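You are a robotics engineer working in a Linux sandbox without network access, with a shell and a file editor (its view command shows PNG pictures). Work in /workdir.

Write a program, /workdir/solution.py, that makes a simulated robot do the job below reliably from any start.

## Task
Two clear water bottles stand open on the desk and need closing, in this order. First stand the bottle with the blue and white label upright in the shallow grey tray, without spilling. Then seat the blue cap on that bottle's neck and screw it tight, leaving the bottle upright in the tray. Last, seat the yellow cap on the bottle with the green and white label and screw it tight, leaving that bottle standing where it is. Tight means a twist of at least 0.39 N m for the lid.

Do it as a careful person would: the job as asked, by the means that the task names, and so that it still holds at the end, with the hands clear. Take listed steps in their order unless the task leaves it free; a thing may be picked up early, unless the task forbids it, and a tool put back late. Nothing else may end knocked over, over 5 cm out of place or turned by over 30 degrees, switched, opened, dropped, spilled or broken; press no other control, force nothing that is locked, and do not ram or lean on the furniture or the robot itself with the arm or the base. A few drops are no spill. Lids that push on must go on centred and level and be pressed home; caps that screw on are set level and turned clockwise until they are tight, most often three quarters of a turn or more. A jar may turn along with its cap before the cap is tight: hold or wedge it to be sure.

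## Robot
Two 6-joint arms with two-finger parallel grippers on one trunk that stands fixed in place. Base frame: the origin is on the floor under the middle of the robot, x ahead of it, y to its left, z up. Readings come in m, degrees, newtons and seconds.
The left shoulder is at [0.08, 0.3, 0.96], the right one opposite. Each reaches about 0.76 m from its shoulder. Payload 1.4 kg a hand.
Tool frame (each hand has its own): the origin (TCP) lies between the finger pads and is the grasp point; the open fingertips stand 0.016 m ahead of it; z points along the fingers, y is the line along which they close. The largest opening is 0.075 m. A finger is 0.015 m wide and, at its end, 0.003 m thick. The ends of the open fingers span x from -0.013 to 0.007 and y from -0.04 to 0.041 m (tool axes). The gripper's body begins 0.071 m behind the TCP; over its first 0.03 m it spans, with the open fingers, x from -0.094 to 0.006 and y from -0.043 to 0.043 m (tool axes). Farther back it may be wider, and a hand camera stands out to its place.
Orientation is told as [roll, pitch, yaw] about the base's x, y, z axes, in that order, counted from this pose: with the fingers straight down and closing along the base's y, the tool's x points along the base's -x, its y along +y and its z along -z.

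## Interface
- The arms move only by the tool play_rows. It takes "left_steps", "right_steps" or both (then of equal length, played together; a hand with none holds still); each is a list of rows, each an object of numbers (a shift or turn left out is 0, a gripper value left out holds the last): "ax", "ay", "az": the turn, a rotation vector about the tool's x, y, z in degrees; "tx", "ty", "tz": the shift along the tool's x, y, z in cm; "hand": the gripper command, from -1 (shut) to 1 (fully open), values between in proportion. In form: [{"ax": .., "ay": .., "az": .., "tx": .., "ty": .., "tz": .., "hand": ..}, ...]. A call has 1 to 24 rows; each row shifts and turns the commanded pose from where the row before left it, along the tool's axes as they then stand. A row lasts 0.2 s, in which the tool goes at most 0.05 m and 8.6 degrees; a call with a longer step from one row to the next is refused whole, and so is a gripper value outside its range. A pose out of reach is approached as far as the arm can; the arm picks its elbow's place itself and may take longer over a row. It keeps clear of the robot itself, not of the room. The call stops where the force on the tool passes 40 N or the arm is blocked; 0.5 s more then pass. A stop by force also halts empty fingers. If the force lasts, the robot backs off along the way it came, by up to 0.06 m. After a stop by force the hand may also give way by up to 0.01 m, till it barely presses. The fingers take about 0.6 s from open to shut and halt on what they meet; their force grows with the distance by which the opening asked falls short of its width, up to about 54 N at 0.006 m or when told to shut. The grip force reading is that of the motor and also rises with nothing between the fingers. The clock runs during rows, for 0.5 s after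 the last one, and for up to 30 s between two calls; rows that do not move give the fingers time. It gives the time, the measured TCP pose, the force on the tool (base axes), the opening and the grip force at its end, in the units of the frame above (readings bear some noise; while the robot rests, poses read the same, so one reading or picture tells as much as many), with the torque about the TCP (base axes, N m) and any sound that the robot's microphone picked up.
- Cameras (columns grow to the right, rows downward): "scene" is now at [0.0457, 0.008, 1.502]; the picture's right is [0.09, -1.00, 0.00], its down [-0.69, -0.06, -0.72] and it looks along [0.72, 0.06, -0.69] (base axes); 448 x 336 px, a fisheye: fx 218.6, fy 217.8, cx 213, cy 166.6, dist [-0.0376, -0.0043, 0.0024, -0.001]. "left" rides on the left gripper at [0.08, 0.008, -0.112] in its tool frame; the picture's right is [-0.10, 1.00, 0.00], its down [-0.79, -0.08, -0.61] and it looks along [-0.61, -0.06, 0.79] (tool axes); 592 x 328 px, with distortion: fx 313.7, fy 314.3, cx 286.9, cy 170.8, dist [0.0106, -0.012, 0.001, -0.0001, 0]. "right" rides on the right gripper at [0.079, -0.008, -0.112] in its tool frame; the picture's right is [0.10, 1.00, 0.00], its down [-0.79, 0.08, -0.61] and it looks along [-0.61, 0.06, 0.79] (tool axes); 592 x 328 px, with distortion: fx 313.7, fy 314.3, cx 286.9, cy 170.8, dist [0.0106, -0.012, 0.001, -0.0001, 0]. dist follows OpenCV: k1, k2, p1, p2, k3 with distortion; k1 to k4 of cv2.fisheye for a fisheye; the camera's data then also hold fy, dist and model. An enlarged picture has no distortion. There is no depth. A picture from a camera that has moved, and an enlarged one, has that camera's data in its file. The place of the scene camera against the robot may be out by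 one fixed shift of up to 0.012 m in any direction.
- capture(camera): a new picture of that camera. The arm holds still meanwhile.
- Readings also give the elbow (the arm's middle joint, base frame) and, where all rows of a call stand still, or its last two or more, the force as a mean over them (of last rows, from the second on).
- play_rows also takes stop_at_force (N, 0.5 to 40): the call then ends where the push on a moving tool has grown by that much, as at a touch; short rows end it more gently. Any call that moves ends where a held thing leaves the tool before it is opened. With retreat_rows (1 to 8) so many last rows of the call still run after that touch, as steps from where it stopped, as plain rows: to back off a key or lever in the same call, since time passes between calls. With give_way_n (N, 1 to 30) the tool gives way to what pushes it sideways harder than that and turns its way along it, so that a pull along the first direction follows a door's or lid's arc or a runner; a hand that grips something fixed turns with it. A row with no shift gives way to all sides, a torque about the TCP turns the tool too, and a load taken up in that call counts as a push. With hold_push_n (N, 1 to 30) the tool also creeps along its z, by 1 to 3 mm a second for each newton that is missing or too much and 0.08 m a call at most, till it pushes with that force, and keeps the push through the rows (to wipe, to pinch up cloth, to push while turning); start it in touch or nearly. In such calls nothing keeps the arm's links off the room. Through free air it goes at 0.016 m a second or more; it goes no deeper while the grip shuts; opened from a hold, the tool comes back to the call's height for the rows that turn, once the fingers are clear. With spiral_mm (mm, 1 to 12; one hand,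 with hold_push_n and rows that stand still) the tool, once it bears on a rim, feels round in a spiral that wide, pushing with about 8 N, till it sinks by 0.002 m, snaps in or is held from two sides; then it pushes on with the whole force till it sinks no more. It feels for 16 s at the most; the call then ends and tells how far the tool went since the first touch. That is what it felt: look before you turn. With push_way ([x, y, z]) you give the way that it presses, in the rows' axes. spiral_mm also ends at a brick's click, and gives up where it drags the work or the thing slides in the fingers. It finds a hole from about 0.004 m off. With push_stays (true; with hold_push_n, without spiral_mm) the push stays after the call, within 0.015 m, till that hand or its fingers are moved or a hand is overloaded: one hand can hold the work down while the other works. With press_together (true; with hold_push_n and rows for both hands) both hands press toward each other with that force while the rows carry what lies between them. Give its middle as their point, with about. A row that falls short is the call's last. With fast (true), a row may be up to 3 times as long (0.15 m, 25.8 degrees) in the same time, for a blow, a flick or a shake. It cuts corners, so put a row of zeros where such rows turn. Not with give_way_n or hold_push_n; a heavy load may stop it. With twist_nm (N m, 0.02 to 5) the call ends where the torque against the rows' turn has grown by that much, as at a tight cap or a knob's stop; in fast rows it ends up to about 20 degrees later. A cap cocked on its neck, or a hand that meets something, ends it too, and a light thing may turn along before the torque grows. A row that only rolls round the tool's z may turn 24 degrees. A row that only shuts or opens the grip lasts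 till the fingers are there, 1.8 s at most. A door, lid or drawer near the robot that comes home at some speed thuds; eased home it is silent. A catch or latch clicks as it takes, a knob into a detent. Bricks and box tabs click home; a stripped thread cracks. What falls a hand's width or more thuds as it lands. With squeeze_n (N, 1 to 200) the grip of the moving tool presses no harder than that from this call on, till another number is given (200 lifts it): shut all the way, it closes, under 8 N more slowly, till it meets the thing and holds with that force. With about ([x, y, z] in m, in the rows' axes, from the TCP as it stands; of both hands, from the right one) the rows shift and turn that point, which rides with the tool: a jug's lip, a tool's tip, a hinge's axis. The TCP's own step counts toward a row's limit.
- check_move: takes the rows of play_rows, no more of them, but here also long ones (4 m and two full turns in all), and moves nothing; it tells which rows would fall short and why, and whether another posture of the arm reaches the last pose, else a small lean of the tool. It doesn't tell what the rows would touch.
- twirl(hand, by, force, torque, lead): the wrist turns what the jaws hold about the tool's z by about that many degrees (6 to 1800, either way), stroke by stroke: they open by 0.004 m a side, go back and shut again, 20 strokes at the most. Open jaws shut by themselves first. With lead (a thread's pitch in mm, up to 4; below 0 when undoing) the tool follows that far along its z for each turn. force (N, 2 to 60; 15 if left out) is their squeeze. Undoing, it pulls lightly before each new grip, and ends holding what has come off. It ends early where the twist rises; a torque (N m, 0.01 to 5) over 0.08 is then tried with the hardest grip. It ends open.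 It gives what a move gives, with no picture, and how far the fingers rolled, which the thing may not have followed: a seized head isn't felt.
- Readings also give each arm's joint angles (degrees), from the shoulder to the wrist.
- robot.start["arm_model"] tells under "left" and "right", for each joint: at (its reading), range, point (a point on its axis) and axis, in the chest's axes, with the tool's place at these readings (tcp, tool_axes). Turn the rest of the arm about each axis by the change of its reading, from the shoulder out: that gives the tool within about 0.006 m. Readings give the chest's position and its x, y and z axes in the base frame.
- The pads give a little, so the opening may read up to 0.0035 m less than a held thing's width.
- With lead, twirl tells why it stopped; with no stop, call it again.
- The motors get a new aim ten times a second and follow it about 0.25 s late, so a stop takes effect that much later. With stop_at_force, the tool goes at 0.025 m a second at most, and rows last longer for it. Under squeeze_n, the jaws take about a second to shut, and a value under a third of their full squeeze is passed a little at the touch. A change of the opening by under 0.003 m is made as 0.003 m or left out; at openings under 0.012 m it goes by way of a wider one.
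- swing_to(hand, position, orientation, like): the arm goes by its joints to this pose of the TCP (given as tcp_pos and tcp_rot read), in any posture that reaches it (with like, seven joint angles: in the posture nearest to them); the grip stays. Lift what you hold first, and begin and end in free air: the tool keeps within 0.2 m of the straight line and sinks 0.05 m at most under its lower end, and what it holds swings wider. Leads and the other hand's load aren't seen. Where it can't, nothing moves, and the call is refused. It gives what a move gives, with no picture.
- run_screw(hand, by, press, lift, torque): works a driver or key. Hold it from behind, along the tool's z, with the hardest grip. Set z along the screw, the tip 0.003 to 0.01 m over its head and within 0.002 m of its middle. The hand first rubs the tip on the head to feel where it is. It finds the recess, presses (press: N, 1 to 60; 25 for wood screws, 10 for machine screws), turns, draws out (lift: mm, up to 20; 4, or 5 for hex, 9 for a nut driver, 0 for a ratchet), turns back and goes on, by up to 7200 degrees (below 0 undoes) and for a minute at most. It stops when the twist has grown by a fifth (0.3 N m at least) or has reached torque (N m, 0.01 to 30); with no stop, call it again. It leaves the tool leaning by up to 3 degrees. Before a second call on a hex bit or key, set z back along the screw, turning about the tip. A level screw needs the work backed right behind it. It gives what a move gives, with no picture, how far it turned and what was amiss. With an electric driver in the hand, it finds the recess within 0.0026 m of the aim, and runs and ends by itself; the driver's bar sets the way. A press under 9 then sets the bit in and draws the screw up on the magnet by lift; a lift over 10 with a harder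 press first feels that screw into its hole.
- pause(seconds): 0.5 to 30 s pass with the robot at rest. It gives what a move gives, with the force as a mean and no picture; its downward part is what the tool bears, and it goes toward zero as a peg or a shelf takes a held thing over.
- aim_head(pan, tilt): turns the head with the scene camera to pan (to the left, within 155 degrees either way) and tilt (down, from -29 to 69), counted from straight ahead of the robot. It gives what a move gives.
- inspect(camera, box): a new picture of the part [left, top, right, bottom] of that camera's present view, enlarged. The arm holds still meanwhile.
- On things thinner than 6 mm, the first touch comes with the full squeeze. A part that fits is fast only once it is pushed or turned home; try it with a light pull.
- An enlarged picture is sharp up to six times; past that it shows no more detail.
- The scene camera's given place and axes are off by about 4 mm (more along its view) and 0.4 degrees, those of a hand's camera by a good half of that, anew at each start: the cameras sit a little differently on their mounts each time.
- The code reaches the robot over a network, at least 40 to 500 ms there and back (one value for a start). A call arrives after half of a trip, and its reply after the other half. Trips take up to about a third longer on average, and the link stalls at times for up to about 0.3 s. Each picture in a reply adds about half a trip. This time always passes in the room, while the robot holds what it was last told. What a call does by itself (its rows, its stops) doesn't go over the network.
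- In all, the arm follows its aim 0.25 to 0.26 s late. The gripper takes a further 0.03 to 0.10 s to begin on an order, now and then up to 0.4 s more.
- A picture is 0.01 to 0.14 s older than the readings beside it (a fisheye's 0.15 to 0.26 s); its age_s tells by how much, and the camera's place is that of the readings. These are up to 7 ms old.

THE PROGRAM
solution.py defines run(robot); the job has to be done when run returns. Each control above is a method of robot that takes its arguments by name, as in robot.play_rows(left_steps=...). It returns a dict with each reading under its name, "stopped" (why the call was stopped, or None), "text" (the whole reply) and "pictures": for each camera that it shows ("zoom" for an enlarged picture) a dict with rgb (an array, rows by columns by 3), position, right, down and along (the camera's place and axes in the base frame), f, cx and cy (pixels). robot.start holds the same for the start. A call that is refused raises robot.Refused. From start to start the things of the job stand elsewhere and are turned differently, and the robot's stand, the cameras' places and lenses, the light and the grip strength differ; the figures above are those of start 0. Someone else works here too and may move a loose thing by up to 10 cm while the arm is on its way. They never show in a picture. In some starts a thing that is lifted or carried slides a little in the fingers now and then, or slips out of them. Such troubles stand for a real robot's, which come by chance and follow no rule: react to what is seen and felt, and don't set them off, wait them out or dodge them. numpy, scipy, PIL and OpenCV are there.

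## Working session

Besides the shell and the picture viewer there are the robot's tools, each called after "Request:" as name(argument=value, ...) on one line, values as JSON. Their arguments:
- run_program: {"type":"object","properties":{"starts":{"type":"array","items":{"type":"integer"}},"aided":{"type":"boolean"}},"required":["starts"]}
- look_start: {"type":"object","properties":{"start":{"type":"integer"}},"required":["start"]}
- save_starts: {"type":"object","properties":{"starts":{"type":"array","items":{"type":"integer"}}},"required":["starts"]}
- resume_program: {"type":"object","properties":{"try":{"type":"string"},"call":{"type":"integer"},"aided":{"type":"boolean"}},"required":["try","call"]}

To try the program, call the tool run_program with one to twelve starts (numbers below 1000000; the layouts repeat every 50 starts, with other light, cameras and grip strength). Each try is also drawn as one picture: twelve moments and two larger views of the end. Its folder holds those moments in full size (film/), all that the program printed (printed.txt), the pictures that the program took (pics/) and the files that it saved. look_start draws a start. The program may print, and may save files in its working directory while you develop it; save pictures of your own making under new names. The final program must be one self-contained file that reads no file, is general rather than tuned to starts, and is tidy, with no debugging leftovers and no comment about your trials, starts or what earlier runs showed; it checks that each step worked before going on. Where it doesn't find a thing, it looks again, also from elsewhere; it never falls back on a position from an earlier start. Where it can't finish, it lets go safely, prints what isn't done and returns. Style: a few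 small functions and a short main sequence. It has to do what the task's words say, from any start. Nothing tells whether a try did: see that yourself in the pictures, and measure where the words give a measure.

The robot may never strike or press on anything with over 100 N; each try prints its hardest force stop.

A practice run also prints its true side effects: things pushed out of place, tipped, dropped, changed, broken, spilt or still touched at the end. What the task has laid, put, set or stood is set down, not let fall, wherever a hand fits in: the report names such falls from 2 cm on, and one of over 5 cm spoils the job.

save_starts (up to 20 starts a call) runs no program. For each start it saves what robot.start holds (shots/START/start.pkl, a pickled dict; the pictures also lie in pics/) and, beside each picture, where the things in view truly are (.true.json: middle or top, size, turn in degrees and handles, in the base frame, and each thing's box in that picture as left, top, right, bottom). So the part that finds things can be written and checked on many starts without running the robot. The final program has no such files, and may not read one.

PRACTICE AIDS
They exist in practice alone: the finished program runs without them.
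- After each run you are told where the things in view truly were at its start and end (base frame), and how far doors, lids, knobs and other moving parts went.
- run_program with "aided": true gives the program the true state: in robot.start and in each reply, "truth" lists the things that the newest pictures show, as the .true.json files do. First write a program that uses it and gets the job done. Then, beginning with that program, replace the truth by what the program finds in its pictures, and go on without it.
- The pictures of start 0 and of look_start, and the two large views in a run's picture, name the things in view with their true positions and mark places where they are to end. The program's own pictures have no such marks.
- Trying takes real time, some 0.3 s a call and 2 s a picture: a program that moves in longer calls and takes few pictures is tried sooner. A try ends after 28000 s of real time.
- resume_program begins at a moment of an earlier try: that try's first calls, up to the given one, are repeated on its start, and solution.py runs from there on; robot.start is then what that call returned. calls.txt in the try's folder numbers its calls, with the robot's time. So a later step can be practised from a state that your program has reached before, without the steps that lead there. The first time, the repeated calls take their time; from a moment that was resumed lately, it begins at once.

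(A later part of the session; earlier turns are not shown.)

```bash
cd /workdir && cat src/a_geom.py src/b_arm.py src/c_see.py
```

```text
"""Stands the blue bottle in the tray, then screws the caps onto the blue and the green bottle.

One hand steadies a bottle while the other, leaning outwards for reach, turns the cap about the
neck in short strokes. The scene camera finds the things; the hand cameras guide the last stretch.
"""
from contextlib import suppress
from functools import partial

import cv2
import numpy as np
from scipy.ndimage import map_coordinates
from scipy.spatial.transform import Rotation

UP = np.array([0.0, 0.0, 1.0])
FINGERS_DOWN = np.diag([-1.0, 1.0, -1.0])

# Sizes of the things (m); heights on a bottle count from its foot.
DESK = 0.76
BOTTLE_R, BOTTLE_H = 0.032, 0.213
LABEL_Z, LABEL_H, STRIPE = 0.0895, 0.0475, 0.0018
RING_Z, RING_H, RING_R, RING_TOP_R = 0.2015, 0.0037, 0.015, 0.0137
CAP_R, CAP_EDGE, CAP_H = 0.0152, 0.0008, 0.0124
TRAY_L, TRAY_W, TRAY_H, TRAY_FLOOR = 0.15, 0.08, 0.012, 0.003
CAP_OF = {'blue': 'blue', 'green': 'yellow'}  # by the colour of the label


class Trouble(Exception):
    """A step did not work out."""


# ---------------------------------------------------------------- geometry

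def turn(vector):
    return Rotation.from_rotvec(vector).as_matrix()


def turn_of(matrix):
    return Rotation.from_matrix(matrix).as_rotvec()


def unit(v):
    return v / np.linalg.norm(v, axis=-1, keepdims=True)


def tool_axes(heading, lean):
    """Axes of a hand whose fingers lean from straight down towards a heading (degrees)."""
    return Rotation.from_euler('ZY', [heading, -lean], degrees=True).as_matrix() @ FINGERS_DOWN


def level(heading):
    return np.array([np.cos(np.radians(heading)), np.sin(np.radians(heading)), 0.0])


def between(a, b, step=0.02, angle=5.0):
    """Poses along the straight way from pose a to pose b, without a."""
    spin = turn_of(b[1] @ a[1].T)
    n = int(max(np.linalg.norm(b[0] - a[0]) / step, np.degrees(np.linalg.norm(spin)) / angle)) + 1
    return [(a[0] + (b[0] - a[0]) * k / n, turn(spin * k / n) @ a[1]) for k in range(1, n + 1)]


def swung(pose, centre, degrees):
    """The pose turned about the upright line through centre."""
    spin = turn(np.radians(degrees) * UP)
    return centre + spin @ (pose[0] - centre), spin @ pose[1]


def shifted(pose, shift):
    return pose[0] + shift, pose[1]


# ---------------------------------------------------------------- arm model

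BASE = {'left': np.array([0.06, 0.3, 0.96]), 'right': np.array([0.06, -0.3, 0.96])}
OTHER = {'left': 'right', 'right': 'left'}
SHOULDER, UPPER, FORE, FORE_BEND, WRIST, HAND, CRANK = 0.02, 0.264, 0.2523, 13.76, 0.0737, 0.167, 0.043
LOWEST = np.array([-100.0, -80.0, FORE_BEND, -88.0, -88.0, -118.0])
HIGHEST = np.array([100.0, 118.0, 165.0, 88.0, 88.0, 118.0])
# Balls (x, y, z, radius in the tool frame) that cover the hand with its camera, and one shut finger.
HAND_BALLS = np.array([(-0.043, 0, z, 0.036) for z in (-0.167, -0.135, -0.105)]
                      + [(x, y, -0.084, 0.021) for x in (-0.076, -0.044, -0.012) for y in (-0.025, 0.025)]
                      + [(-0.088, 0, -0.115, 0.024), (0.012, 0, -0.12, 0.012), (0.045, 0, -0.12, 0.012),
                         (0.087, 0, -0.12, 0.02)])
FINGER_BALLS = np.array([(x, 0.025, -0.068, 0.017) for x in (-0.068, -0.04, -0.01)]
                        + [(-0.045, 0.012, -0.044, 0.016), (-0.014, 0.014, -0.042, 0.016),
                           (-0.015, 0.006, -0.018, 0.013), (-0.002, 0.002, 0.006, 0.008)])
BEAM_X, BEAM_Z, BEAM_R = 0.06, 0.82, 0.098  # a cylinder along y that covers the robot's own body
WIDE, NARROW = 0.075, 0.046  # openings for a bottle and for a cap
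TIGHTEST = -0.005  # the least merit that will do, since the balls are a little larger than what they cover
BERTH = 0.1  # nearer to an obstacle than this, a way is worth a detour
LIFTS = np.array([(0, -shoulder, elbow, 0, 0, 0) for shoulder, elbow in
                  ((0, 0), (15, 0), (30, 0), (45, 0), (20, 20), (40, 20), (0, -20), (20, -20))])


def joints_for(side, poses):
    """Joint angles (heading, shoulder, elbow, wrist pitch, wrist yaw, roll) per pose; a straight elbow out of reach."""
    p, axes = np.array([a for a, _ in poses]), np.array([a for _, a in poses])
    wrist = p - HAND * axes[:, :, 2] - CRANK * axes[:, :, 0] - BASE[side]
    heading = np.arctan2(wrist[:, 1], wrist[:, 0])
    local = turn(-heading[:, None] * UP) @ axes
    pitch = np.arctan2(local[:, 0, 2], local[:, 2, 2]) % (2 * np.pi)
    yaw = np.arcsin(np.clip(local[:, 1, 2], -1, 1))
    rest = Rotation.from_euler('YX', np.c_[pitch, -yaw]).inv().as_matrix() @ local
    out = np.hypot(wrist[:, 0], wrist[:, 1]) - SHOULDER - WRIST * np.sin(pitch)
    high = wrist[:, 2] - WRIST * np.cos(pitch)
    cosine = (out ** 2 + high ** 2 - UPPER ** 2 - FORE ** 2) / (2 * UPPER * FORE)
    bend = np.arccos(np.clip(cosine, -1, 1))
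    shoulder = np.arctan2(out, high) - np.arctan2(FORE * np.sin(bend), UPPER + FORE * np.cos(bend))
    elbow = bend + np.radians(FORE_BEND)
    roll = np.arctan2(rest[:, 1, 0], rest[:, 0, 0])
    return np.degrees(np.c_[heading, shoulder, elbow, pitch - shoulder - elbow, yaw, roll])


def skeleton(side, joints):
    """Per row of joint angles: the points from shoulder to hand root, the wrist motor, and the tool's pose."""
    heading, shoulder, elbow, pitch, yaw, roll = np.radians(np.atleast_2d(joints)).T
    out = np.c_[np.cos(heading), np.sin(heading), 0 * heading]

    def link(angle):
        return np.sin(angle)[:, None] * out + np.cos(angle)[:, None] * UP

    total = shoulder + elbow + pitch
    links = [BASE[side] + SHOULDER * out, UPPER * link(shoulder),
             FORE * link(shoulder + elbow - np.radians(FORE_BEND)), WRIST * link(total)]
    points = np.cumsum(links, axis=0)
    axes = Rotation.from_euler('ZYX', np.c_[heading, total, -yaw]).as_matrix() @ turn(roll[:, None] * UP)
    motor = points[3] + 0.06 * link(total - np.pi / 2)
    return points, motor, points[3] + HAND * axes[:, :, 2] + CRANK * axes[:, :, 0], axes


def poses_of(side, joints):
    return list(zip(*skeleton(side, joints)[2:]))


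def arm_balls(side, joints, opening):
    """Balls (x, y, z, radius) that cover the arm, per row of joint angles."""
    points, motor, p, axes = skeleton(side, joints)
    links = [points[i] + t * (points[i + 1] - points[i]) for i in (0, 1) for t in (0.2, 0.4, 0.6, 0.8, 1)]
    finger = FINGER_BALLS + [0, opening / 2, 0, 0]
    shape = np.vstack([HAND_BALLS, finger, finger * [1, -1, 1, 1]])
    hand = p[:, None] + shape[:, :3] @ axes.transpose(0, 2, 1)
    centres = np.concatenate([np.stack(links + [motor], axis=1), hand], axis=1)
    radii = np.r_[np.full(len(links) + 1, 0.045), shape[:, 3]]
    return np.dstack([centres, np.broadcast_to(radii, centres.shape[:2])])


def bottle_balls(foot):
    shape = [(z, 0.034) for z in np.arange(0.02, 0.15, 0.025)] + [(0.175, 0.024), (0.2, 0.02)]
    return np.array([[*(foot + z * UP), r] for z, r in shape])


def gap(balls, obstacles):
    """Least distance between each row's balls and the obstacle balls."""
    d = np.linalg.norm(balls[:, :, None, :3] - obstacles[:, :3], axis=-1)
    return (d - balls[:, :, None, 3] - obstacles[:, 3]).min(axis=(1, 2))


def within_limits(joints, margin=2.0):
    return np.clip(joints, LOWEST + margin, HIGHEST - margin)


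def slack(joints):
    """Degrees left to the nearest joint limit, per row; those of the stretched elbow count for less."""
    return np.minimum((joints - LOWEST) / [1, 1, 3.5, 1, 1, 1], HIGHEST - joints).min(axis=1)


def room(side, joints, opening, obstacles):
    """Clearance of the arm per row of joint angles; it shrinks fast near the desk and the robot's body."""
    balls = arm_balls(side, joints, opening)
    x, _, z, radius = balls.T
    desk = (z - radius)[radius[:, 0] > 0.015].min(axis=0) - DESK - 0.012
    body = (np.hypot(x - BEAM_X, z - BEAM_Z) - radius)[5:].min(axis=0) - BEAM_R
    return np.min([gap(balls, obstacles), 10 * desk, 3 * body], axis=0)


def bearing(side, point):
    return np.degrees(np.arctan2(*(point - BASE[side])[1::-1]))


def merit(side, poses, opening, obstacles):
    """How good a run of poses is: its clearance up to a comfortable one, less for nearness to joint limits."""
    joints = joints_for(side, poses)
    spare = slack(joints).min()
    return min(room(side, joints, opening, obstacles).min(), 0.04) - 0.002 * max(0.0, 12 - spare) - (spare < 1)


def joint_line(corners):
    rows = [np.linspace(a, b, int(np.max(np.abs(b - a) * [1.5, 1.5, 1.2, 1, 1, 1]) / 4.5) + 2)[1:]
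            for a, b in zip(corners, corners[1:])]
    return np.vstack(rows)


def route(side, start, goal, opening, obstacles):
    """Joint angles from start to goal, with the arm lifted at either end as far as a wide berth is worth it."""
    def cost(way):
        return np.sum(1 + (BERTH / (np.maximum(room(side, way, opening, obstacles), 0) + 0.01)) ** 3)

    way = min((joint_line(within_limits([start, start + first, goal + last, goal]))
               for first in LIFTS for last in LIFTS), key=cost)
    rooms = room(side, np.vstack([start, way]), opening, obstacles)
    log('  route', side, len(way), mm([rooms[0], rooms.min(), rooms[-1]]))
    if rooms.min() < min(0.02, rooms[0] - 0.005, rooms[-1] - 0.005):
        raise Trouble(f'the {side} arm has no clear way')
    return way


# ---------------------------------------------------------------- seeing

COARSE, FINE, FINEST = (0.003, 0.0015, 0.0008), (0.002, 0.001, 0.0004), (0.001, 0.0007, 0.0004)
FINGER_INNER = [(0.004, 0.0373, 0.0135), (-0.005, 0.0374, 0.0135), (-0.023, 0.0367, -0.0145)]
FINGER_OUTER = [(0.008, 0.0403, 0.0085), (0.008, 0.0438, -0.0125), (0.008, 0.055, -0.0405)]


def camera_pose(picture):
    axes = np.array([picture[k] for k in ('right', 'down', 'along')], float).T
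    return np.array(picture['position'], float), Rotation.from_matrix(axes).as_matrix()


class View:
    """An undistorted picture with its camera, as maps of how blue, yellow, green, white or dark grey it is."""

    def __init__(self, picture):
        self.position, self.axes = camera_pose(picture)
        self.f, self.centre = picture['f'], np.array([picture['cx'], picture['cy']])
        r, g, b = cv2.split(cv2.GaussianBlur(picture['rgb'].astype(np.float32), (0, 0), 0.7))
        total = r + g + b + 80
        self.maps = {'blue': 5 * np.maximum(b - r, 0) / total,
                     'yellow': 5.5 * np.maximum(np.minimum(r, g) - b, 0) / total,
                     'green': 10 * np.maximum(g - np.maximum(r, b), 0) / total,
                     'white': 1.5 * np.log(np.minimum(np.minimum(r, g), b) + 30),
                     'grey': 8 * (b - r) / total - np.log(r + 30)}

    def pixels(self, points):
        p = (points - self.position) @ self.axes
        return self.centre + self.f * p[..., :2] / np.maximum(p[..., 2:], 1e-3)

    def sample(self, tone, points):
        return map_coordinates(self.maps[tone], np.moveaxis(self.pixels(points), -1, 0)[::-1], order=1, cval=np.nan)

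    def facing(self, places, ups):
        """For each place, axes (rows) that point towards the camera, sideways and up."""
        side = unit(np.cross(ups, self.position - places))
        return np.stack([np.cross(side, ups), side, np.broadcast_to(ups, side.shape)], axis=1)

    def match(self, shape, places, axes):
        """Per place and edge of the shape: how well the picture shows that edge there (-1 to 1)."""
        edges = [self.sample(tone, places[:, None] + a @ axes) - self.sample(tone, places[:, None] + b @ axes)
                 for tone, a, b in shape]
        return np.column_stack([np.tanh(np.nan_to_num(edge)).mean(axis=1) for edge in edges])

    def box(self, place, depth, width, height):
        """Half edges of a box round a place: along the line of sight, across it and upwards."""
        along = unit(place - self.position)
        side = unit(np.cross(along, UP))
        return np.array([depth * along, width * side, height * np.cross(side, along)])


# A shape is a list of edges (tone, points just inside, points just outside), `reach` off the true edge.
# Round shapes are told in the axes that face the camera.

def arc(radius, height, first=-65, last=65, count=12):
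    a = np.radians(np.linspace(first, last, count))
    return np.c_[radius * np.cos(a), radius * np.sin(a), np.full(count, height)]


def flanks(radius, low, high):
    return np.vstack([arc(radius, z, -84, 84, 2) for z in np.linspace(low, high, 4)])


def cap_shape(tone, reach):
    top, side, r = CAP_H / 2, CAP_H / 2 - 0.003, CAP_R - CAP_EDGE
    return [(tone, arc(r - reach, reach - top), arc(r + reach, -reach - top)),
            (tone, arc(r - reach, top - reach, 120, 240), arc(r + reach, top + reach, 120, 240)),
            (tone, flanks(CAP_R - reach, -side, side), flanks(CAP_R + reach, -side, side))]


def ring_shape(tone, reach):
    inward, top = min(reach, RING_H / 2), RING_H / 2
    return [(tone, arc(RING_R - inward / 2, inward - top), arc(RING_R + reach / 2, -reach - top)),
            (tone, arc(RING_TOP_R + inward / 2, top - inward), arc(RING_TOP_R - reach / 2, top + reach)),
            (tone, flanks(RING_R - inward, -top / 2, top / 2), flanks(RING_R + reach, -top / 2, top / 2))]


def label_shape(tone, reach, side=0):
    """The whole label, or only its left (-1) or right (1) half."""
    low, high = -LABEL_H / 2, LABEL_H / 2
    edges = [(tone, arc(BOTTLE_R, low + reach), arc(BOTTLE_R, low - reach)),
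             ('white', arc(BOTTLE_R, high - reach), arc(BOTTLE_R, high + min(reach, STRIPE / 2))),
             ('white', flanks(BOTTLE_R - reach, -0.008, 0.012), flanks(BOTTLE_R + reach, -0.008, 0.012))]
    return [(colour, a[side * a[:, 1] >= 0], b[side * b[:, 1] >= 0]) for colour, a, b in edges]


def bottle_shape(label, reach, side=0):
    """The label, which is its middle, and the ring below the neck."""
    rise = (RING_Z - LABEL_Z) * UP
    ring = ring_shape(CAP_OF[label], reach)
    return label_shape(label, reach, side) + [(tone, a + rise, b + rise) for tone, a, b in (ring[0], ring[2])]


def tray_shape(towards, reach):
    """The tray's outline in its own axes: the foot of the walls that face towards the camera, the top of the others."""
    edges = []
    for out, along in (([1, 0, 0], [0, 1, 0]), ([0, 1, 0], [1, 0, 0])):
        half = np.array([TRAY_L, TRAY_W, 0]) / 2
        for way in np.array([out, np.negative(out)]):
            line = way * half + np.linspace(-0.8, 0.8, 12)[:, None] * half * along
            line[:, 2] = 0 if towards @ way > 0 else TRAY_H
            edges.append(('grey', line - reach * way, line + reach * way))
    return edges


def finger_shape(reach):
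    """The outline of the open fingers as the hand's camera sees it, in the tool frame."""
    edges = []
    for corners, out in ((FINGER_INNER, -1), (FINGER_OUTER, 1)):
        line = np.vstack([np.linspace(a, b, 6) for a, b in zip(corners, corners[1:])])
        off = np.array([0, out * reach, 0])
        edges += [('white', (line + off) * [1, side, 1], (line - off) * [1, side, 1]) for side in (-1, 1)]
    return edges


# Per kind of round thing: its shape, the radius that a picture of it takes in, how finely it is fitted
# and the least quality that counts as seeing it.
KINDS = {'cap': (cap_shape, 0.022, FINE, 0.35), 'cap at hand': (cap_shape, 0.022, FINEST, 0.22),
         'ring': (ring_shape, 0.022, FINE, 0.35), 'bottle': (bottle_shape, 0.1, COARSE, 0.2)}


def support(edges):
    """One score per row of edge qualities, which prefers all edges fairly seen to a few well seen."""
    return np.sqrt(np.maximum(edges + 0.03, 0)).mean(axis=1)


def evolve(score, size, reaches, count=240):
    """The point of the cube ±1 that scores best, by differential evolution with ever finer edges."""
    rng = np.random.default_rng(0)
    crowd = rng.uniform(-1, 1, (12000, size))
    crowd = crowd[np.argsort(-score(crowd, reaches[0]))[:count]]
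    for reach, rounds in zip(reaches, (4, 15, 70)):
        scores = score(crowd, reach)
        for _ in range(rounds):
            lead = crowd[rng.choice(np.argsort(-scores)[:count // 3], count)]
            a, b = crowd[rng.integers(count, size=(2, count))]
            young = np.clip(crowd + rng.uniform(0.3, 0.9, (count, 1)) * (lead - crowd + a - b), -1, 1)
            trial = score(young, reach)
            crowd[trial > scores] = young[trial > scores]
            scores = np.maximum(trial, scores)
    return crowd[np.argmax(scores)]


def fit(view, shape, place, box, tilt, reaches):
    """Middle, axis and edge qualities of a round shape within a box round a place, tilted by up to `tilt`."""
    def poses(x):
        places = place + x[:, :3] @ box
        return places, view.facing(places, unit(UP + np.radians(tilt) * x[:, 3:] @ np.eye(3)[:2]))

    best = poses(evolve(lambda x, reach: support(view.match(shape(reach), *poses(x))), 5, reaches)[None])
    return best[0][0], best[1][0, 2], view.match(shape(reaches[-1]), *best)[0]


def fit_tray(view, place, axes):
    """Middle, axes (rows) and edge qualities of the tray, from a guess at the first two."""
    def poses(x):
        return place + x * [0.02, 0.02, 0], axes @ turn(0.3 * x[:, 2:] * UP)

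    shape = partial(tray_shape, axes @ (view.position - place))
    best = poses(evolve(lambda x, reach: view.match(shape(reach), *poses(x)).mean(axis=1), 3, COARSE)[None])
    return best[0][0], best[1][0], view.match(shape(COARSE[0]), *best)[0]


def mount_error(view, pose):
    """How far a hand's camera truly sits from its given place (tool frame), by where it shows the open fingers."""
    def quality(x, reach):
        return view.match(finger_shape(reach), pose[0] - x @ box, pose[1].T).mean(axis=1)

    box = view.box(pose[0], 0.014, 0.008, 0.008)
    best = evolve(quality, 3, FINE)
    log('mount', mm(best @ box @ pose[1]), quality(best[None], FINE[-1]).round(2))
    return best @ box @ pose[1] * (quality(best[None], FINE[-1]) > 0.2)
```

```bash
cd /workdir && cat src/d_move.py src/e_rig.py src/f_find.py
```

```text
# ---------------------------------------------------------------- moving

PARK = np.array([12.0, -25.0, 110.0, 55.0, 0.0, 0.0])
STIFFNESS = np.array([80, 80, 100, 10, 10, 10]) / np.degrees(1) ** 2  # N m per square degree
FRICTION = np.array([0.15, 0.6, 0.4, 0.4, 0.3, 0.25])  # degrees by which each joint trails


def row(start, end):
    step = np.r_[100 * (end[0] - start[0]) @ start[1], np.degrees(turn_of(start[1].T @ end[1]))]
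    return dict(zip(('tx', 'ty', 'tz', 'ax', 'ay', 'az'), step.tolist()))


class Arm:
    """One arm. Its command runs ahead of its aim by what friction and load take from the soft joints,
    and its camera tells how far the hand truly is from where it is read."""

    def __init__(self, rig, side):
        self.rig, self.side = rig, side
        self.settle()
        self.sense, self.trim = np.zeros(6), np.zeros(6)  # per joint: the way it last moved, its learnt lag
        self.offset, self.skew = np.zeros(3), np.eye(3)
        self.cap_from = None  # the colour of the cap that it holds, the place it took it from and its lean there

    def settle(self):
        """Takes the measured pose for the commanded one, as the robot does at a stop."""
        self.command, self.target = self.reading, self.joints
        self.weight = 0.0  # borne by the hand (N); below zero it presses down

    def read(self, name):
        return self.rig.reply[f'{self.side}_{name}']

    @property
    def reading(self):
        axes = Rotation.from_euler('xyz', self.read('tcp_rot'), degrees=True).as_matrix() @ FINGERS_DOWN
        return np.array(self.read('tcp_pos')), axes

    @property
    def joints(self):
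        return joints_for(self.side, [self.reading])[0]

    @property
    def pose(self):
        return self.corrected(self.reading)

    @property
    def aim(self):
        return self.corrected(poses_of(self.side, self.target)[0])

    def corrected(self, pose):
        return pose[0] + self.offset, pose[1] @ self.skew

    def point(self, held):
        return self.pose[0] + self.pose[1] @ held

    def in_hand(self, point):
        return (point - self.pose[0]) @ self.pose[1]

    def joints_at(self, poses):
        """Joint angles for these poses; at a joint's limit the axes give way and the place stays."""
        places, axes = [p - self.offset for p, _ in poses], [a @ self.skew.T for _, a in poses]
        for _ in range(5):
            joints = within_limits(joints_for(self.side, list(zip(places, axes))))
            axes = skeleton(self.side, joints)[3]
        return joints

    def send(self, rows, **options):
        self.rig.reply = self.rig.robot.play_rows(**{f'{self.side}_steps': rows}, **options)
        return self.rig.reply['stopped']

    def lead(self, joints, weight):
        """Makes these joint angles the target, and gives those that have to be commanded for it."""
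        self.sense = np.clip(self.sense + (joints - self.target) / 0.2, -1, 1)
        self.target, self.weight = joints, weight
        heights = skeleton(self.side, joints + np.vstack([np.zeros(6), np.eye(6)]))[2][:, 2]
        sag = weight * (heights[1:] - heights[0]) / STIFFNESS
        return within_limits(joints + self.trim + sag + self.sense * FRICTION * (1 + abs(weight) / 12), 0.5)

    def play(self, joints, weight=None, **options):
        """Moves through rows of joint angles while the load changes to `weight`; says if the twist ended it."""
        weights = np.linspace(self.weight, self.weight if weight is None else weight, len(joints) + 1)[1:]
        way = poses_of(self.side, [self.lead(*pair) for pair in zip(joints, weights)])
        way = [pose for a, b in zip([self.command] + way, way) for pose in between(a, b, 0.04, 8)]
        for first in range(0, len(way), 24):
            part = way[first:first + 24]
            stopped = self.send([row(a, b) for a, b in zip([self.command] + part, part)], **options)
            if stopped:
                for arm in self.rig.arms.values():
                    arm.settle()
                if 'torque grew' in stopped:
                    return True
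                raise Trouble(f'the {self.side} arm was {stopped.split(";")[0]}')
            if 'out of reach' in self.rig.reply['text']:
                self.settle()
                raise Trouble(f'the {self.side} arm fell short')
            self.command = part[-1]
        return False

    def go(self, pose, step=0.015):
        self.play(self.joints_at(between(self.aim, pose, step)))

    def shift(self, shift, step=0.015):
        self.go(shifted(self.aim, shift), step)

    def bear(self, weight):
        self.play([self.target] * 6, weight)

    def reach(self, pose, tolerance=0.001):
        """Goes to a pose nearby and trims the joints until the hand is on it."""
        self.go(pose)
        for _ in range(4):
            miss = self.target - self.joints
            log('    reach', mm(self.aim[0] - self.pose[0]), miss.round(1), 'trim', self.trim.round(1))
            if np.linalg.norm(self.aim[0] - self.pose[0]) < tolerance and np.abs(miss).max() < 700 * tolerance:
                return
            self.sense = np.clip(self.sense + miss / 0.5, -1, 1)
            self.trim = np.clip(self.trim + 0.6 * miss, -2, 2)
            self.play([self.target])

    def land(self):
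        """Lowers the hand until something holds it up."""
        for _ in range(10):
            self.shift(-0.004 * UP, 0.002)
            if self.pose[0][2] - self.aim[0][2] > 0.005:
                return
        raise Trouble(f'the {self.side} hand meets nothing')

    def travel(self, goal):
        """Goes to the goal joint angles by a way that keeps clear of the bottles and the other arm."""
        self.trim = np.zeros(6)
        obstacles = self.rig.obstacles(self.side) - [*self.offset, 0]
        self.play(route(self.side, self.target, goal, self.read('gripper_width'), obstacles))

    def park(self, joints=PARK):
        """Goes to joint angles that are told for the left arm, and drops what the camera had corrected."""
        goal = joints * ([1, 1, 1, 1, 1, 1] if self.side == 'left' else [-1, 1, 1, 1, -1, -1])
        if np.abs(goal - self.target).max() > 0.01:
            self.travel(goal)
            p, axes = self.command  # rows are relative, so each stop leaves an error; an absolute move ends it
            angles = Rotation.from_matrix(axes @ FINGERS_DOWN).as_euler('xyz', degrees=True)
            with suppress(self.rig.robot.Refused):
                self.rig.reply = self.rig.robot.swing_to(hand=self.side, position=p.tolist(),
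                                                         orientation=angles.tolist(), like=self.read('joint angles'))
            log('  park miss', (self.target - self.joints).round(1))
        self.offset, self.skew = np.zeros(3), np.eye(3)

    def grip(self, opening, **options):
        """Sets the fingers to an opening (m) and gives the width they reach."""
        self.send([{'hand': float(np.clip(2 * opening / WIDE - 1, -1, 1))}], **options)
        return self.read('gripper_width')

    def see(self, kind, tone, place, doubts, tilt=4):
        """The middle and axis of a thing that should be near a place, as the hand's camera shows them."""
        shape, radius, reaches, least = KINDS[kind]
        view = self.rig.look(self.side, place, radius + max(doubts))
        middle, up, quality = fit(view, partial(shape, tone), place, view.box(place, *doubts), tilt, reaches)
        log(f'  see {kind} [{LAST["spy"].n}]', mm(middle - place), np.degrees(up[:2]).round(1), quality.round(2), 'tool', mm((middle - self.pose[0]) @ self.pose[1]), 'off', mm(self.offset), np.degrees(turn_of(self.skew)).round(1))
        if quality.mean() < least:
            raise Trouble(f'the {tone} {kind} is not where it was')
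        return middle, up

    def align(self, kind, tone, place, doubt, tilt, trust):
        """Corrects the hand's pose until a thing shows at its place and, as far as its axis is trusted, upright."""
        middle, up = self.see(kind, tone, place, (min(doubt, 0.02), doubt, doubt), tilt)
        (p, axes), righting = self.pose, turn(trust * np.cross(up, UP))
        self.skew = self.skew @ axes.T @ righting @ axes
        self.offset = self.offset + place - p - righting @ (middle - p)
        return np.linalg.norm(middle - place)

    def home_in(self, kind, tone, place, far, near, trust):
        """Goes to a thing by a far and a near pose, and corrects the hand's pose from both."""
        self.travel(self.joints_at([far])[0])
        self.align(kind, tone, place, 0.042, 9, trust)
        for _ in range(4):
            self.reach(near, 0.0015)
            if self.align(kind, tone, place, 0.012, 4, 0.7 * trust) < 0.007:
                return
        raise Trouble(f'the {self.side} hand cannot make out the {tone} {kind}')


# ---------------------------------------------------------------- the robot and what it knows of the desk

class Rig:
    """The robot with its arms and cameras, where bottles and loose caps were last seen, and which caps are on."""

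    def __init__(self, robot):
        self.robot, self.reply = robot, robot.start
        self.arms = {side: Arm(self, side) for side in BASE}
        self.lenses = dict(robot.start['pictures'])
        self.mounts = {}  # per hand: its camera's place and axes in the tool frame
        for side, arm in self.arms.items():
            view, (p, axes) = View(self.lenses[side]), arm.reading
            self.mounts[side] = (view.position - p) @ axes + mount_error(view, arm.reading), axes.T @ view.axes
        self.feet, self.ups, self.caps, self.capped = {}, {}, {}, set()

    def unfold(self):
        """Lifts both arms straight up, parks them and turns the head to the desk."""
        for arm in self.arms.values():
            arm.play(joint_line([arm.target, arm.target + [0, -35, 0, 0, 0, 0]]))
            arm.park()
        self.reply = self.robot.aim_head(pan=0, tilt=52)
        self.reply = self.robot.pause(seconds=1.5)
        self.lenses['scene'] = self.robot.capture(camera='scene')['pictures']['scene']
        return True

    def bottles(self, but=None):
        return [bottle_balls(foot) for label, foot in self.feet.items() if label != but]

    def obstacles(self, side, but=None):
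        other = self.arms[OTHER[side]]
        return np.vstack(self.bottles(but) + [arm_balls(other.side, other.joints, other.read('gripper_width'))[0]])

    def zoom(self, camera, pixel, half):
        size = np.array(self.lenses[camera]['rgb'].shape[1::-1])
        half = np.clip(half, 28, size.min() / 2)
        middle = np.clip(pixel + [self.lenses[camera]['cx'], self.lenses[camera]['cy']], half, size - half)
        box = np.r_[middle - half, middle + half].astype(int).tolist()
        return View(self.robot.inspect(camera=camera, box=box)['pictures']['zoom'])

    def look(self, camera, place, radius):
        """An enlarged picture of all that lies within a radius of a place."""
        f = self.lenses[camera]['f']
        if camera == 'scene':
            position, axes = camera_pose(self.lenses[camera])
            ray = (place - position) @ axes
            distance = np.linalg.norm(ray)
            return self.zoom(camera, f * np.arccos(ray[2] / distance) * unit(ray[:2]), f * radius / distance)
        arm, (mount, axes) = self.arms[camera], self.mounts[camera]
        ray = (arm.in_hand(place) - mount) @ axes
        view = self.zoom(camera, f * ray[:2] / max(ray[2], 0.01), f * radius / np.linalg.norm(ray))
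        view.position, view.axes = arm.point(mount), arm.pose[1] @ arm.reading[1].T @ view.axes
        return view


# ---------------------------------------------------------------- finding things

TILES = np.array([(0.5, y, DESK + 0.04) for y in (-0.3, 0.0, 0.3)])
LOOKOUTS = np.array([(5.0, -5.0, 95.0, 80.0, -25.0, 0.0), (-25.0, 5.0, 85.0, 80.0, 15.0, 0.0)])


def likely_places(views, shape, height, axes=None, count=3):
    """The few places, at a height over the desk, where a shape with these axes, or a round one, fits best."""
    grid = np.stack(np.meshgrid(np.arange(0.26, 0.78, 0.003), np.arange(-0.5, 0.5, 0.003), DESK + height), -1)
    grid = grid.reshape(-1, 3)
    scores = np.zeros(len(grid))
    for view in views:
        shown = np.all(np.abs(view.pixels(grid) / view.maps['blue'].shape[::-1] - 0.5) < 0.5, axis=1)
        edges = view.match(shape, grid[shown], view.facing(grid[shown], UP) if axes is None else axes)
        scores[shown] = np.maximum(scores[shown], edges.mean(axis=1) + edges.min(axis=1))
    places = []
    for _ in range(count):
        places.append(grid[np.argmax(scores)])
        scores[np.linalg.norm(grid - places[-1], axis=1) < 0.03] = 0
    return places


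def find_bottle(label, rig, camera, views):
    """The foot and the axis of a bottle, or None."""
    for place in likely_places(views, bottle_shape(label, 0.003), LABEL_Z):
        view = rig.look(camera, place + 0.03 * UP, 0.12)
        middle, up, quality = fit(view, partial(bottle_shape, label), place, np.diag([0.02, 0.02, 0]), 6, COARSE)
        log('  find', label, mm(middle), np.degrees(up[:2]).round(1), quality.round(2))
        if np.all(quality > [0.08, 0.15, -1, 0.35, -1]):
            return middle - LABEL_Z * UP, up
    return None


def find_cap(tone, rig, camera, views):
    """The middle of a cap that lies on the desk, or None."""
    for place in likely_places(views, cap_shape(tone, 0.003), CAP_H / 2):
        view = rig.look(camera, place, 0.05)
        middle, _, quality = fit(view, partial(cap_shape, tone), place, np.diag([0.012, 0.012, 0]), 0, COARSE)
        log('  find cap', tone, mm(middle), quality.round(2))
        if quality.min() > 0.15 and quality.mean() > 0.38:
            return middle
    return None


def find_tray(rig, camera, views):
    """The middle of the tray and its axes (rows, the lengthwise one first), or None."""
    for heading in sorted(range(-75, 91, 15), key=abs):
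        guess = turn(np.radians(heading) * UP)
        for place in likely_places(views, tray_shape(guess @ [-1, 1, 0], 0.004), 0, guess, 1):
            middle, axes, quality = fit_tray(rig.look(camera, place, 0.11), place, guess)
            log('  find tray', heading, mm(middle), axes[0].round(3), quality.round(2))
            if np.all(np.sort(quality)[1:] > [0.3, 0.6, 0.6]):
                return middle, axes
    return None


def overview(rig, camera='scene'):
    return [rig.look(camera, place, 0.24) for place in TILES]


def look_from(arm, lookout, finder):
    """Looks for a thing with a hand's camera, which takes its bearings from the nearest bottle."""
    arm.park(lookout)
    for label in sorted(arm.rig.feet, key=lambda name: np.linalg.norm(arm.rig.feet[name] - arm.pose[0]))[:1]:
        with suppress(Trouble):
            arm.align('bottle', label, arm.rig.feet[label] + LABEL_Z * UP, 0.045, 8, 1)
    found = finder(arm.rig, arm.side, overview(arm.rig, arm.side))
    arm.park()
    return found


def search(rig, views, name, finder):
    """What the finder finds in the head's pictures or, failing that, from the hands' lookouts."""
    found = finder(rig, 'scene', views)
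    for lookout in LOOKOUTS:
        for arm in rig.arms.values():
            if found is None:
                found = look_from(arm, lookout, finder)
    if found is None:
        raise Trouble(f'the {name} is not to be seen')
    return found


def survey(rig):
    """Pictures of the desk; notes where the bottles stand and where loose caps show."""
    views = overview(rig)
    rig.feet.clear()
    for label in CAP_OF:
        rig.feet[label], rig.ups[label] = search(rig, views, f'{label} bottle', partial(find_bottle, label))
        cap = None if label in rig.capped else find_cap(CAP_OF[label], rig, 'scene', views)
        if cap is not None:
            rig.caps[CAP_OF[label]] = cap
    return views
```

```bash
cd /workdir && cat src/g_bottle.py src/i_close.py src/j_main.py
```

```text
# ---------------------------------------------------------------- handling a bottle

HOLDS = [(75, 0.1), (80, 0.11), (85, 0.12), (90, 0.13)]  # lean of the hand and height of its grip
STANDOFF, CARRY_HEIGHT, BOTTLE_WEIGHT = 0.1, 0.024, 4.7
ASKANCE = 45  # degrees between hand and arm, which shorten the bottle's lever on the soft wrist
UPRIGHT = np.cos(np.radians(2.5))
STRETCH = 4  # poses, a centimetre apart, between two looks at a carried bottle


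def hold_pose(foot, heading, hold, back=0.0):
    return foot + hold[1] * UP - back * level(heading), tool_axes(heading, hold[0])


def coming(foot, heading, hold):
    """The far, the near and the last pose on the way to a hold; only from low holds is the whole label in view."""
    return [hold_pose(foot, heading, HOLDS[0], STANDOFF), hold_pose(foot, heading, min(hold, HOLDS[1]), 0.055),
            hold_pose(foot, heading, hold)]


def hold_options(side, foot, hold, obstacles):
    """Merit and heading of the ways in which a hand can come to a bottle; the less awkward the better."""
    ahead = bearing(side, foot)
    return [(merit(side, coming(foot, ahead + off, hold), WIDE, obstacles)
             - 1e-4 * (abs(off) + 2 * (hold[0] - HOLDS[0][0])), ahead + off) for off in range(-70, 71, 5)]


def grip_bottle(arm, label, heading, hold):
    """Brings the open hand round a bottle, guided by its camera, and closes it."""
    foot = arm.rig.feet[label]
    far, near, last = coming(foot, heading, hold)
    arm.grip(WIDE)
    arm.home_in('bottle', label, foot + LABEL_Z * UP, far, near, 0.8)
    arm.reach(last, 0.0015)
    width = arm.grip(0, squeeze_n=45); log('  width', width, 'miss', mm(arm.aim[0] - arm.pose[0]))
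    if not 0.052 < width < 0.068:
        raise Trouble(f'the {arm.side} hand missed the {label} bottle')


def at_bottle(arm):
    """Whether the hand is down in the posture for holding a bottle."""
    return arm.aim[1][2, 2] > -0.4 and arm.aim[0][2] < DESK + BOTTLE_H


def release_bottle(arm):
    """Opens the hand and draws it back from the bottle."""
    arm.bear(0)
    arm.grip(WIDE)
    p, axes = arm.aim
    heading = np.degrees(np.arctan2(axes[1, 2], axes[0, 2]))
    arm.go((p - STANDOFF * level(heading), tool_axes(heading, HOLDS[0][0])))


def carrying(start, goal, headings, hold, bulge):
    """Poses that carry a bottle from one foot place to another, on a way that bulges sideways."""
    side, stretches = np.cross(UP, unit(goal - start)), int(np.linalg.norm(goal - start) / (0.01 * STRETCH)) + 1
    return [hold_pose(start + t * (goal - start) + bulge * np.sin(np.pi * t) * side + CARRY_HEIGHT * UP,
                      headings[0] + t * (headings[1] - headings[0]), hold)
            for t in np.linspace(0, 1, stretches * STRETCH + 1)]


def plan_carry(rig, goal):
    """The arm, its heading at the blue bottle, its hold, and its way to the goal, where the head must see it."""
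    foot, plans = rig.feet['blue'], []
    sight = np.degrees(np.arctan2(goal[1], goal[0]))
    for side in BASE:
        obstacles = rig.obstacles(side, but='blue')
        for hold in HOLDS[:2]:
            take, first = max((score - 4e-4 * max(0, ASKANCE - abs(heading - bearing(side, foot))), heading)
                              for score, heading in hold_options(side, foot, hold, obstacles))
            put, last = max((score - 3e-4 * max(0, 75 - abs(heading - sight)), heading)
                            for score, heading in hold_options(side, goal, hold, obstacles))
            for bulge in (0, -0.06, 0.06, -0.12, 0.12):
                way = carrying(foot, goal, (first, last), hold, bulge)
                passing = min(np.linalg.norm((p - rig.feet['green'])[:2]) for p, _ in way) - 2 * BOTTLE_R
                scores = [take, put, min(passing, merit(side, way, WIDE, obstacles)) - 0.05 * abs(bulge)]
                plans.append((min(scores) + 0.1 * sum(scores), side, first, hold, way))
    score, side, heading, hold, way = max(plans, key=lambda plan: plan[0])
    log('carry plan', round(score, 4), side, heading - bearing(side, foot), hold, mm(way[len(way)//2][0] - (way[0][0] + way[-1][0]) / 2))
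    if score < TIGHTEST:
        raise Trouble('there is no room to carry the blue bottle')
    return rig.arms[side], heading, hold, way


def slide(arm, hold):
    """How far the carried bottle has slid down in the fingers, by its label; 0.03 where that or its weight is gone."""
    drops = np.linspace(-0.01, 0.03, 81)
    places = arm.pose[0] + (LABEL_Z - hold[1] - drops)[:, None] * UP
    view = arm.rig.look(arm.side, places[-1], 0.05)
    edge = view.match(label_shape('blue', 0.001)[:1], places, view.facing(places, UP))[:, 0]
    log('  slide', mm(drops[np.argmax(edge)]), edge.max().round(2), 'miss', mm(arm.aim[0] - arm.pose[0]), arm.read('gripper_width'))
    borne = arm.pose[0][2] - arm.aim[0][2] < 0.011
    return drops[np.argmax(edge)] if borne and edge.max() > 0.15 else drops[-1]


def set_down(arm, height):
    """Lowers the bottle until the hand is at this height over the desk, hands its weight over and lets go."""
    arm.shift((DESK + height - 0.002 - arm.aim[0][2]) * UP, 0.003)
    arm.bear(-0.5)
    arm.grip(WIDE)
    arm.bear(0)


def off_tray(tray, place):
    """How far a place lies outside the tray's edge."""
    middle, axes = tray
    return max(np.abs(axes[:2] @ (place - middle)) - [TRAY_L / 2, TRAY_W / 2])


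def carry(arm, hold, way, tray):
    """Carries the bottle in short stretches and gives how far it has slid; if far, it is set down off the tray."""
    off = np.array([off_tray(tray, p) for p, _ in way])
    clear = np.flatnonzero(off >= min(off.max(), BOTTLE_R + 0.015))
    for at in range(0, len(way), STRETCH):
        drop = slide(arm, hold)
        if drop > 0.012:
            nearest = clear[np.argmin(abs(clear - (at - STRETCH / 2)))]
            arm.go(shifted(way[nearest], (at not in clear) * drop * UP), 0.008)
            set_down(arm, hold[1] + drop)
            raise Trouble('the blue bottle slid in the fingers')
        arm.play(arm.joints_at([shifted(pose, drop * UP) for pose in way[at:at + STRETCH + 1]]))
    return drop


def centre_over_tray(arm, height, tray):
    """Moves the bottle, held at this height, until the head sees it upright over the tray; says if it does."""
    for _ in range(4):
        label = arm.pose[0] + (LABEL_Z - height) * UP
        view = arm.rig.look('scene', label - 0.02 * UP, 0.15)
        seen, _, edges = fit_tray(view, *tray)
        half = partial(bottle_shape, 'blue', side=view.facing(label[None], UP)[0, 1] @ arm.pose[1][:, 2])
        middle, up, quality = fit(view, half, label, view.box(label, 0.002, 0.025, 0.007), 7, COARSE)
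        log('  over: tray', mm(seen - tray[0]), edges.round(2), 'bottle', mm(middle - label), np.degrees(up[:2]).round(1), quality.round(2)); peek2(arm.rig)
        if np.sort(edges)[2] < 0.5 or np.any(quality < [0.04, 0.08, -1, 0.4, -1]):
            return False
        miss = (seen - middle + LABEL_Z * up) * [1, 1, 0]
        if np.all(np.abs(tray[1][:2] @ miss) < [0.015, 0.003]) and up[2] > 0.998:
            return True
        righting = turn(0.6 * np.cross(up, UP))
        arm.reach((arm.pose[0] + miss + height * (righting @ up - up), righting @ arm.pose[1]), 0.002)
    return False


def stand_in_tray(rig):
    """Stands the blue bottle upright in the tray, unless the head sees that it does so already."""
    views = survey(rig)
    tray = search(rig, views, 'tray', find_tray)
    log('  placed', mm(rig.feet['blue'] - tray[0])); peek2(rig)
    if off_tray(tray, rig.feet['blue']) < 0.006 - BOTTLE_R and rig.ups['blue'][2] > UPRIGHT:
        return True
    arm, heading, hold, way = plan_carry(rig, tray[0])
    grip_bottle(arm, 'blue', heading, hold)
    arm.bear(BOTTLE_WEIGHT)
    arm.go(way[0], 0.003); peek2(rig, True)
    drop = carry(arm, hold, way, tray)
    if not centre_over_tray(arm, hold[1] + drop, tray):
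        set_down(arm, hold[1] + carry(arm, hold, way[::-1], tray))
        raise Trouble('the blue bottle and the tray are not where they should be')
    set_down(arm, hold[1] + drop + TRAY_FLOOR); peek2(rig, True)
    rig.feet['blue'] = tray[0]
    return False


# ---------------------------------------------------------------- closing a bottle

STROKE, TWIST, HOLD_DOWN = 50, 0.6, 4.0  # degrees, N m, N
ON_RIM, DOWN, SHUT = 0.0205, 0.0165, 0.012  # the cap's middle over the ring's: on the rim, at most seated and shut
TOO_FAR = {'blue': 0.0, 'yellow': 0.007}  # the pale ring looks smaller than it is, and so farther off
USUAL_HOLD = np.array([0.001, 0.0, 0.013])


def over_neck(ring, held, heading, rise):
    axes = tool_axes(heading, LEAN)
    return ring + rise * UP - axes @ held, axes


def plan_closing(driver, label):
    """The heading at which the driving hand begins its strokes, and the other hand's heading and hold."""
    rig, holder = driver.rig, OTHER[driver.side]
    foot, plans = rig.feet[label], []
    holds = sorted(((score, heading, hold) for hold in HOLDS
                    for score, heading in hold_options(holder, foot, hold, rig.obstacles(holder, but=label))))
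    for score, heading, hold in holds[-30:]:
        holding = arm_balls(holder, joints_for(holder, [hold_pose(foot, heading, hold)]), WIDE)[0]
        for off in range(-50, 51, 10):
            start = bearing(driver.side, foot) + off + STROKE / 2
            poses = [over_neck(foot + RING_Z * UP, USUAL_HOLD, start - part * STROKE, rise)
                     for part in (0, 0.5, 1) for rise in (0, 0.05)]
            turning = merit(driver.side, poses, NARROW, np.vstack(rig.bottles(label) + [holding])) - 1e-4 * abs(off)
            plans.append((min(score, turning) + 0.2 * (score + turning), start, heading, hold))
    log('close plan', round(max(plans)[0], 4), round(max(plans)[1] - bearing(driver.side, foot) - STROKE / 2), round(max(plans)[2] - bearing(holder, foot)), max(plans)[3])
    if max(plans)[0] < TIGHTEST:
        raise Trouble(f'there is no room to close the {label} bottle')
    return max(plans)[1:]


def hold_down(arm, label, heading, hold):
    grip_bottle(arm, label, heading, hold)
    arm.bear(-HOLD_DOWN)


def beside_neck(ring, held, heading):
    """A pose near the neck from which the held cap does not hide it."""
    return shifted(over_neck(ring, held, heading, 0.05), 0.05 * level(heading + 90) - 0.03 * level(heading))


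def line_up(arm, tone, ring, held, heading):
    """Brings the cap over the neck, guided by the hand's camera; gives its middle in the tool frame."""
    check_cap_held(arm, tone)
    arm.home_in('ring', tone, ring, beside_neck(ring, held, heading), over_neck(ring, held, heading, 0.037), 0.25)
    check_cap_held(arm, tone)
    return arm.in_hand(arm.see('cap at hand', tone, arm.point(held), (0, 0.01, 0.01), 10)[0])


def ring_from_cap(arm, tone, held):
    """The way from the held cap to the ring, taken to be equally far ahead, and the line of sight to the ring."""
    check_cap_held(arm, tone)
    place = arm.point(held)
    view = arm.rig.look(arm.side, place - 0.01 * UP, 0.036)
    cap, _, quality = fit(view, partial(cap_shape, tone), place, view.box(place, 0, 0.008, 0.0028), 10, FINE)
    box = view.facing(cap[None], UP)[0] * [[0], [0.008], [0.012]]
    ring, _, edges = fit(view, partial(ring_shape, tone), cap - 0.0185 * UP, box, 3, FINE)
    log(f'  gap [{LAST["spy"].n}] left/down', mm([(cap - ring) @ view.facing(cap[None], UP)[0][1] * -1, (cap - ring)[2]]), 'cap', mm(cap - place), np.zeros(2), quality.round(2), edges.round(2), 'z', mm(place[2]), 'miss', mm(arm.aim[0] - arm.pose[0]))
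    if min(quality.mean(), edges.mean()) < 0.2:
        raise Trouble(f'the {tone} cap is not over the neck')
    return ring - cap, unit(ring - view.position)


def rub(arm, centre):
    """Bears down harder and goes round in shrinking circles, twisting the cap to and fro about its middle."""
    pose = shifted(arm.aim, -0.008 * UP)
    way = [shifted(swung(pose, centre, 10 * np.sin(11 * np.pi * t)), 0.008 * min(8 * t, 1 - t) * level(1080 * t))
           for t in np.linspace(0, 1, 46)]
    arm.play(arm.joints_at(way))


def stroke(arm, centre, home):
    """Turns the cap clockwise about its middle, which ends over `home`; says whether it came tight."""
    drift = (home - centre) * [1, 1, 0] - 0.002 * UP
    way = [shifted(swung(arm.aim, centre, -t * STROKE), t * drift) for t in np.linspace(0, 1, 14)[1:]]
    return arm.play(arm.joints_at(way), twist_nm=TWIST)


def catches(arm, tone, held):
    """Gives the cap a first turn and a light pull; says whether it stays down."""
    centre, height = arm.point(held), arm.pose[0][2]
    arm.go(shifted(arm.pose, -0.006 * UP), 0.002)
    stroke(arm, centre, centre)
    arm.shift((height + 0.016 - arm.aim[0][2]) * UP, 0.004)
    log('  pulled', mm(arm.pose[0][2] - height))
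    if -ring_from_cap(arm, tone, held)[0][2] > DOWN:
        return False
    arm.shift(-0.018 * UP, 0.004)
    return True


def seat(arm, tone, ring, held, heading):
    """Sets the cap down and rubs it round until it drops onto the neck; gives its middle once the thread holds it.

    One camera tells distance poorly, but a cap that rests on the rim is at a known height over the ring,
    which fixes the ring on its line of sight.
    """
    aim, rim = ring - TOO_FAR[tone] * level(heading), 0.0
    for _ in range(9):
        arm.reach(over_neck(aim, held, heading, ON_RIM + 0.008), 0.0015)
        arm.go(over_neck(aim, held, heading, ON_RIM + 0.002), 0.002)
        arm.land()
        rim = max(rim, arm.point(held)[2]); log('  landed', mm(arm.point(held)[2]), mm(arm.aim[0] - arm.pose[0]))
        rub(arm, arm.point(held))
        way, sight = ring_from_cap(arm, tone, held); peek(arm.rig, 'sweep', ring, [], heading)
        centre = arm.point(held)
        if -way[2] < DOWN and np.linalg.norm(way[:2]) < 0.003 and catches(arm, tone, held):
            return centre
        arm.shift((rim + 0.008 - centre[2] + arm.pose[0][2] - arm.aim[0][2]) * UP, 0.004)
        aim = aim + way - sight * (way[2] + ON_RIM) / sight[2]
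        aim[2] = rim - ON_RIM
    raise Trouble(f'the {tone} cap does not go onto the neck')


def regrip(arm, tone, centre, heading):
    """Lets go of the cap, swings back to the heading and takes it again; gives its middle, also in the tool frame."""
    arm.grip(NARROW + 0.006)
    grasp = cap_pose(centre - 0.003 * UP, heading, LEAN)
    angle = np.degrees(turn_of(arm.aim[1] @ grasp[1].T)[2])
    arm.play(arm.joints_at([swung(grasp, centre, t * angle) for t in np.linspace(1, 0, 8)]))
    centre, _ = arm.see('cap at hand', tone, centre, (0.003, 0.01, 0.01))
    arm.reach(cap_pose(centre - 0.003 * UP, heading, LEAN), 0.0015)
    held = arm.in_hand(centre) * [1, 0, 1]
    arm.grip(0, squeeze_n=200)
    check_cap_held(arm, tone)
    return centre, held


def screw_tight(arm, tone, home, heading):
    """Turns the cap stroke by stroke until the twist stops two strokes running; says whether it is right down."""
    peek(arm.rig, 'seated', arm.pose[0], arm.rig.arms.values(), heading)
    centre, was_tight = home, False
    for _ in range(14):
        centre, held = regrip(arm, tone, centre, heading); before = arm.pose[1]
        tight = stroke(arm, centre, home)
        log('  stroke', round(-np.degrees(turn_of(arm.pose[1] @ before.T)[2])), tight, arm.read('gripper_width')); peek(arm.rig, 'turned', home, arm.rig.arms.values(), heading)
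        if tight and was_tight:
            return -ring_from_cap(arm, tone, held)[0][2] < SHUT
        if tight:
            arm.rig.arms[OTHER[arm.side]].bear(-HOLD_DOWN)  # the stop has ended its push
        was_tight = tight
    raise Trouble(f'the {tone} cap does not come tight')


def close_bottle(label, rig):
    """Seats a bottle's cap, unless it sits there already, and screws it tight while the other hand holds the bottle."""
    tone, views = CAP_OF[label], survey(rig)
    leftmost = max(rig.feet, key=lambda name: rig.feet[name][1])
    driver = rig.arms['left' if label == leftmost else 'right']
    holder = rig.arms[OTHER[driver.side]]
    ring = rig.feet[label] + (RING_Z + (TRAY_FLOOR if label == 'blue' else 0)) * UP
    start, heading, hold = plan_closing(driver, label)
    if label in rig.capped:
        hold_down(holder, label, heading, hold)
        centre = ring + SHUT * UP
        come_to_cap(driver, tone, centre, start, LEAN)
    else:
        held = fetch_cap(driver, tone, views)
        driver.travel(driver.joints_at([beside_neck(ring, held, start)])[0])
        hold_down(holder, label, heading, hold)
        centre = seat(driver, tone, ring, line_up(driver, tone, ring, held, start), start)
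        rig.capped.add(label)
        driver.cap_from = None
    return screw_tight(driver, tone, centre, start)


# ---------------------------------------------------------------- the job

def clear_hand(arm):
    """Lays down or lets go of what the hand holds, and parks the arm."""
    if arm.cap_from is not None and holds_cap(arm):
        put_cap(arm, *arm.cap_from)
    elif at_bottle(arm):
        release_bottle(arm)
    elif np.abs(arm.target[1:4] - PARK[1:4]).max() > 1:
        arm.grip(NARROW + 0.006)
        arm.shift(-0.04 * arm.aim[1][:, 2])
    arm.cap_from = None
    arm.park()
    return True


def attempt(rig, action, tries):
    """Does an action until it reports success, and says whether it did."""
    for _ in range(tries):
        try:
            if action():
                return True
        except (Trouble, rig.robot.Refused) as trouble:
            print('trouble:', trouble); log('TROUBLE', trouble)
    return False


def with_clear_hands(rig, step):
    """Does a step and, however it goes, clears both hands after it."""
    try:
        return step(rig)
    finally:
        for arm in sorted(rig.arms.values(), key=at_bottle):
            attempt(rig, partial(clear_hand, arm), 3)


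def run(robot):
    rig = Rig(robot)
    steps = [('get a clear view of the desk', Rig.unfold),
             ('stand the blue bottle in the tray', stand_in_tray),
             ('close the blue bottle', partial(close_bottle, 'blue')),
             ('leave the blue bottle upright in the tray', stand_in_tray),
             ('close the green bottle', partial(close_bottle, 'green'))]
    while steps and attempt(rig, partial(with_clear_hands, rig, steps[0][1]), 7):
        steps.pop(0)
    print('not done: ' + '; '.join(name for name, _ in steps) if steps else 'all done'); peek(rig, 'end', rig.feet.get('green', UP) + RING_Z * UP)
```

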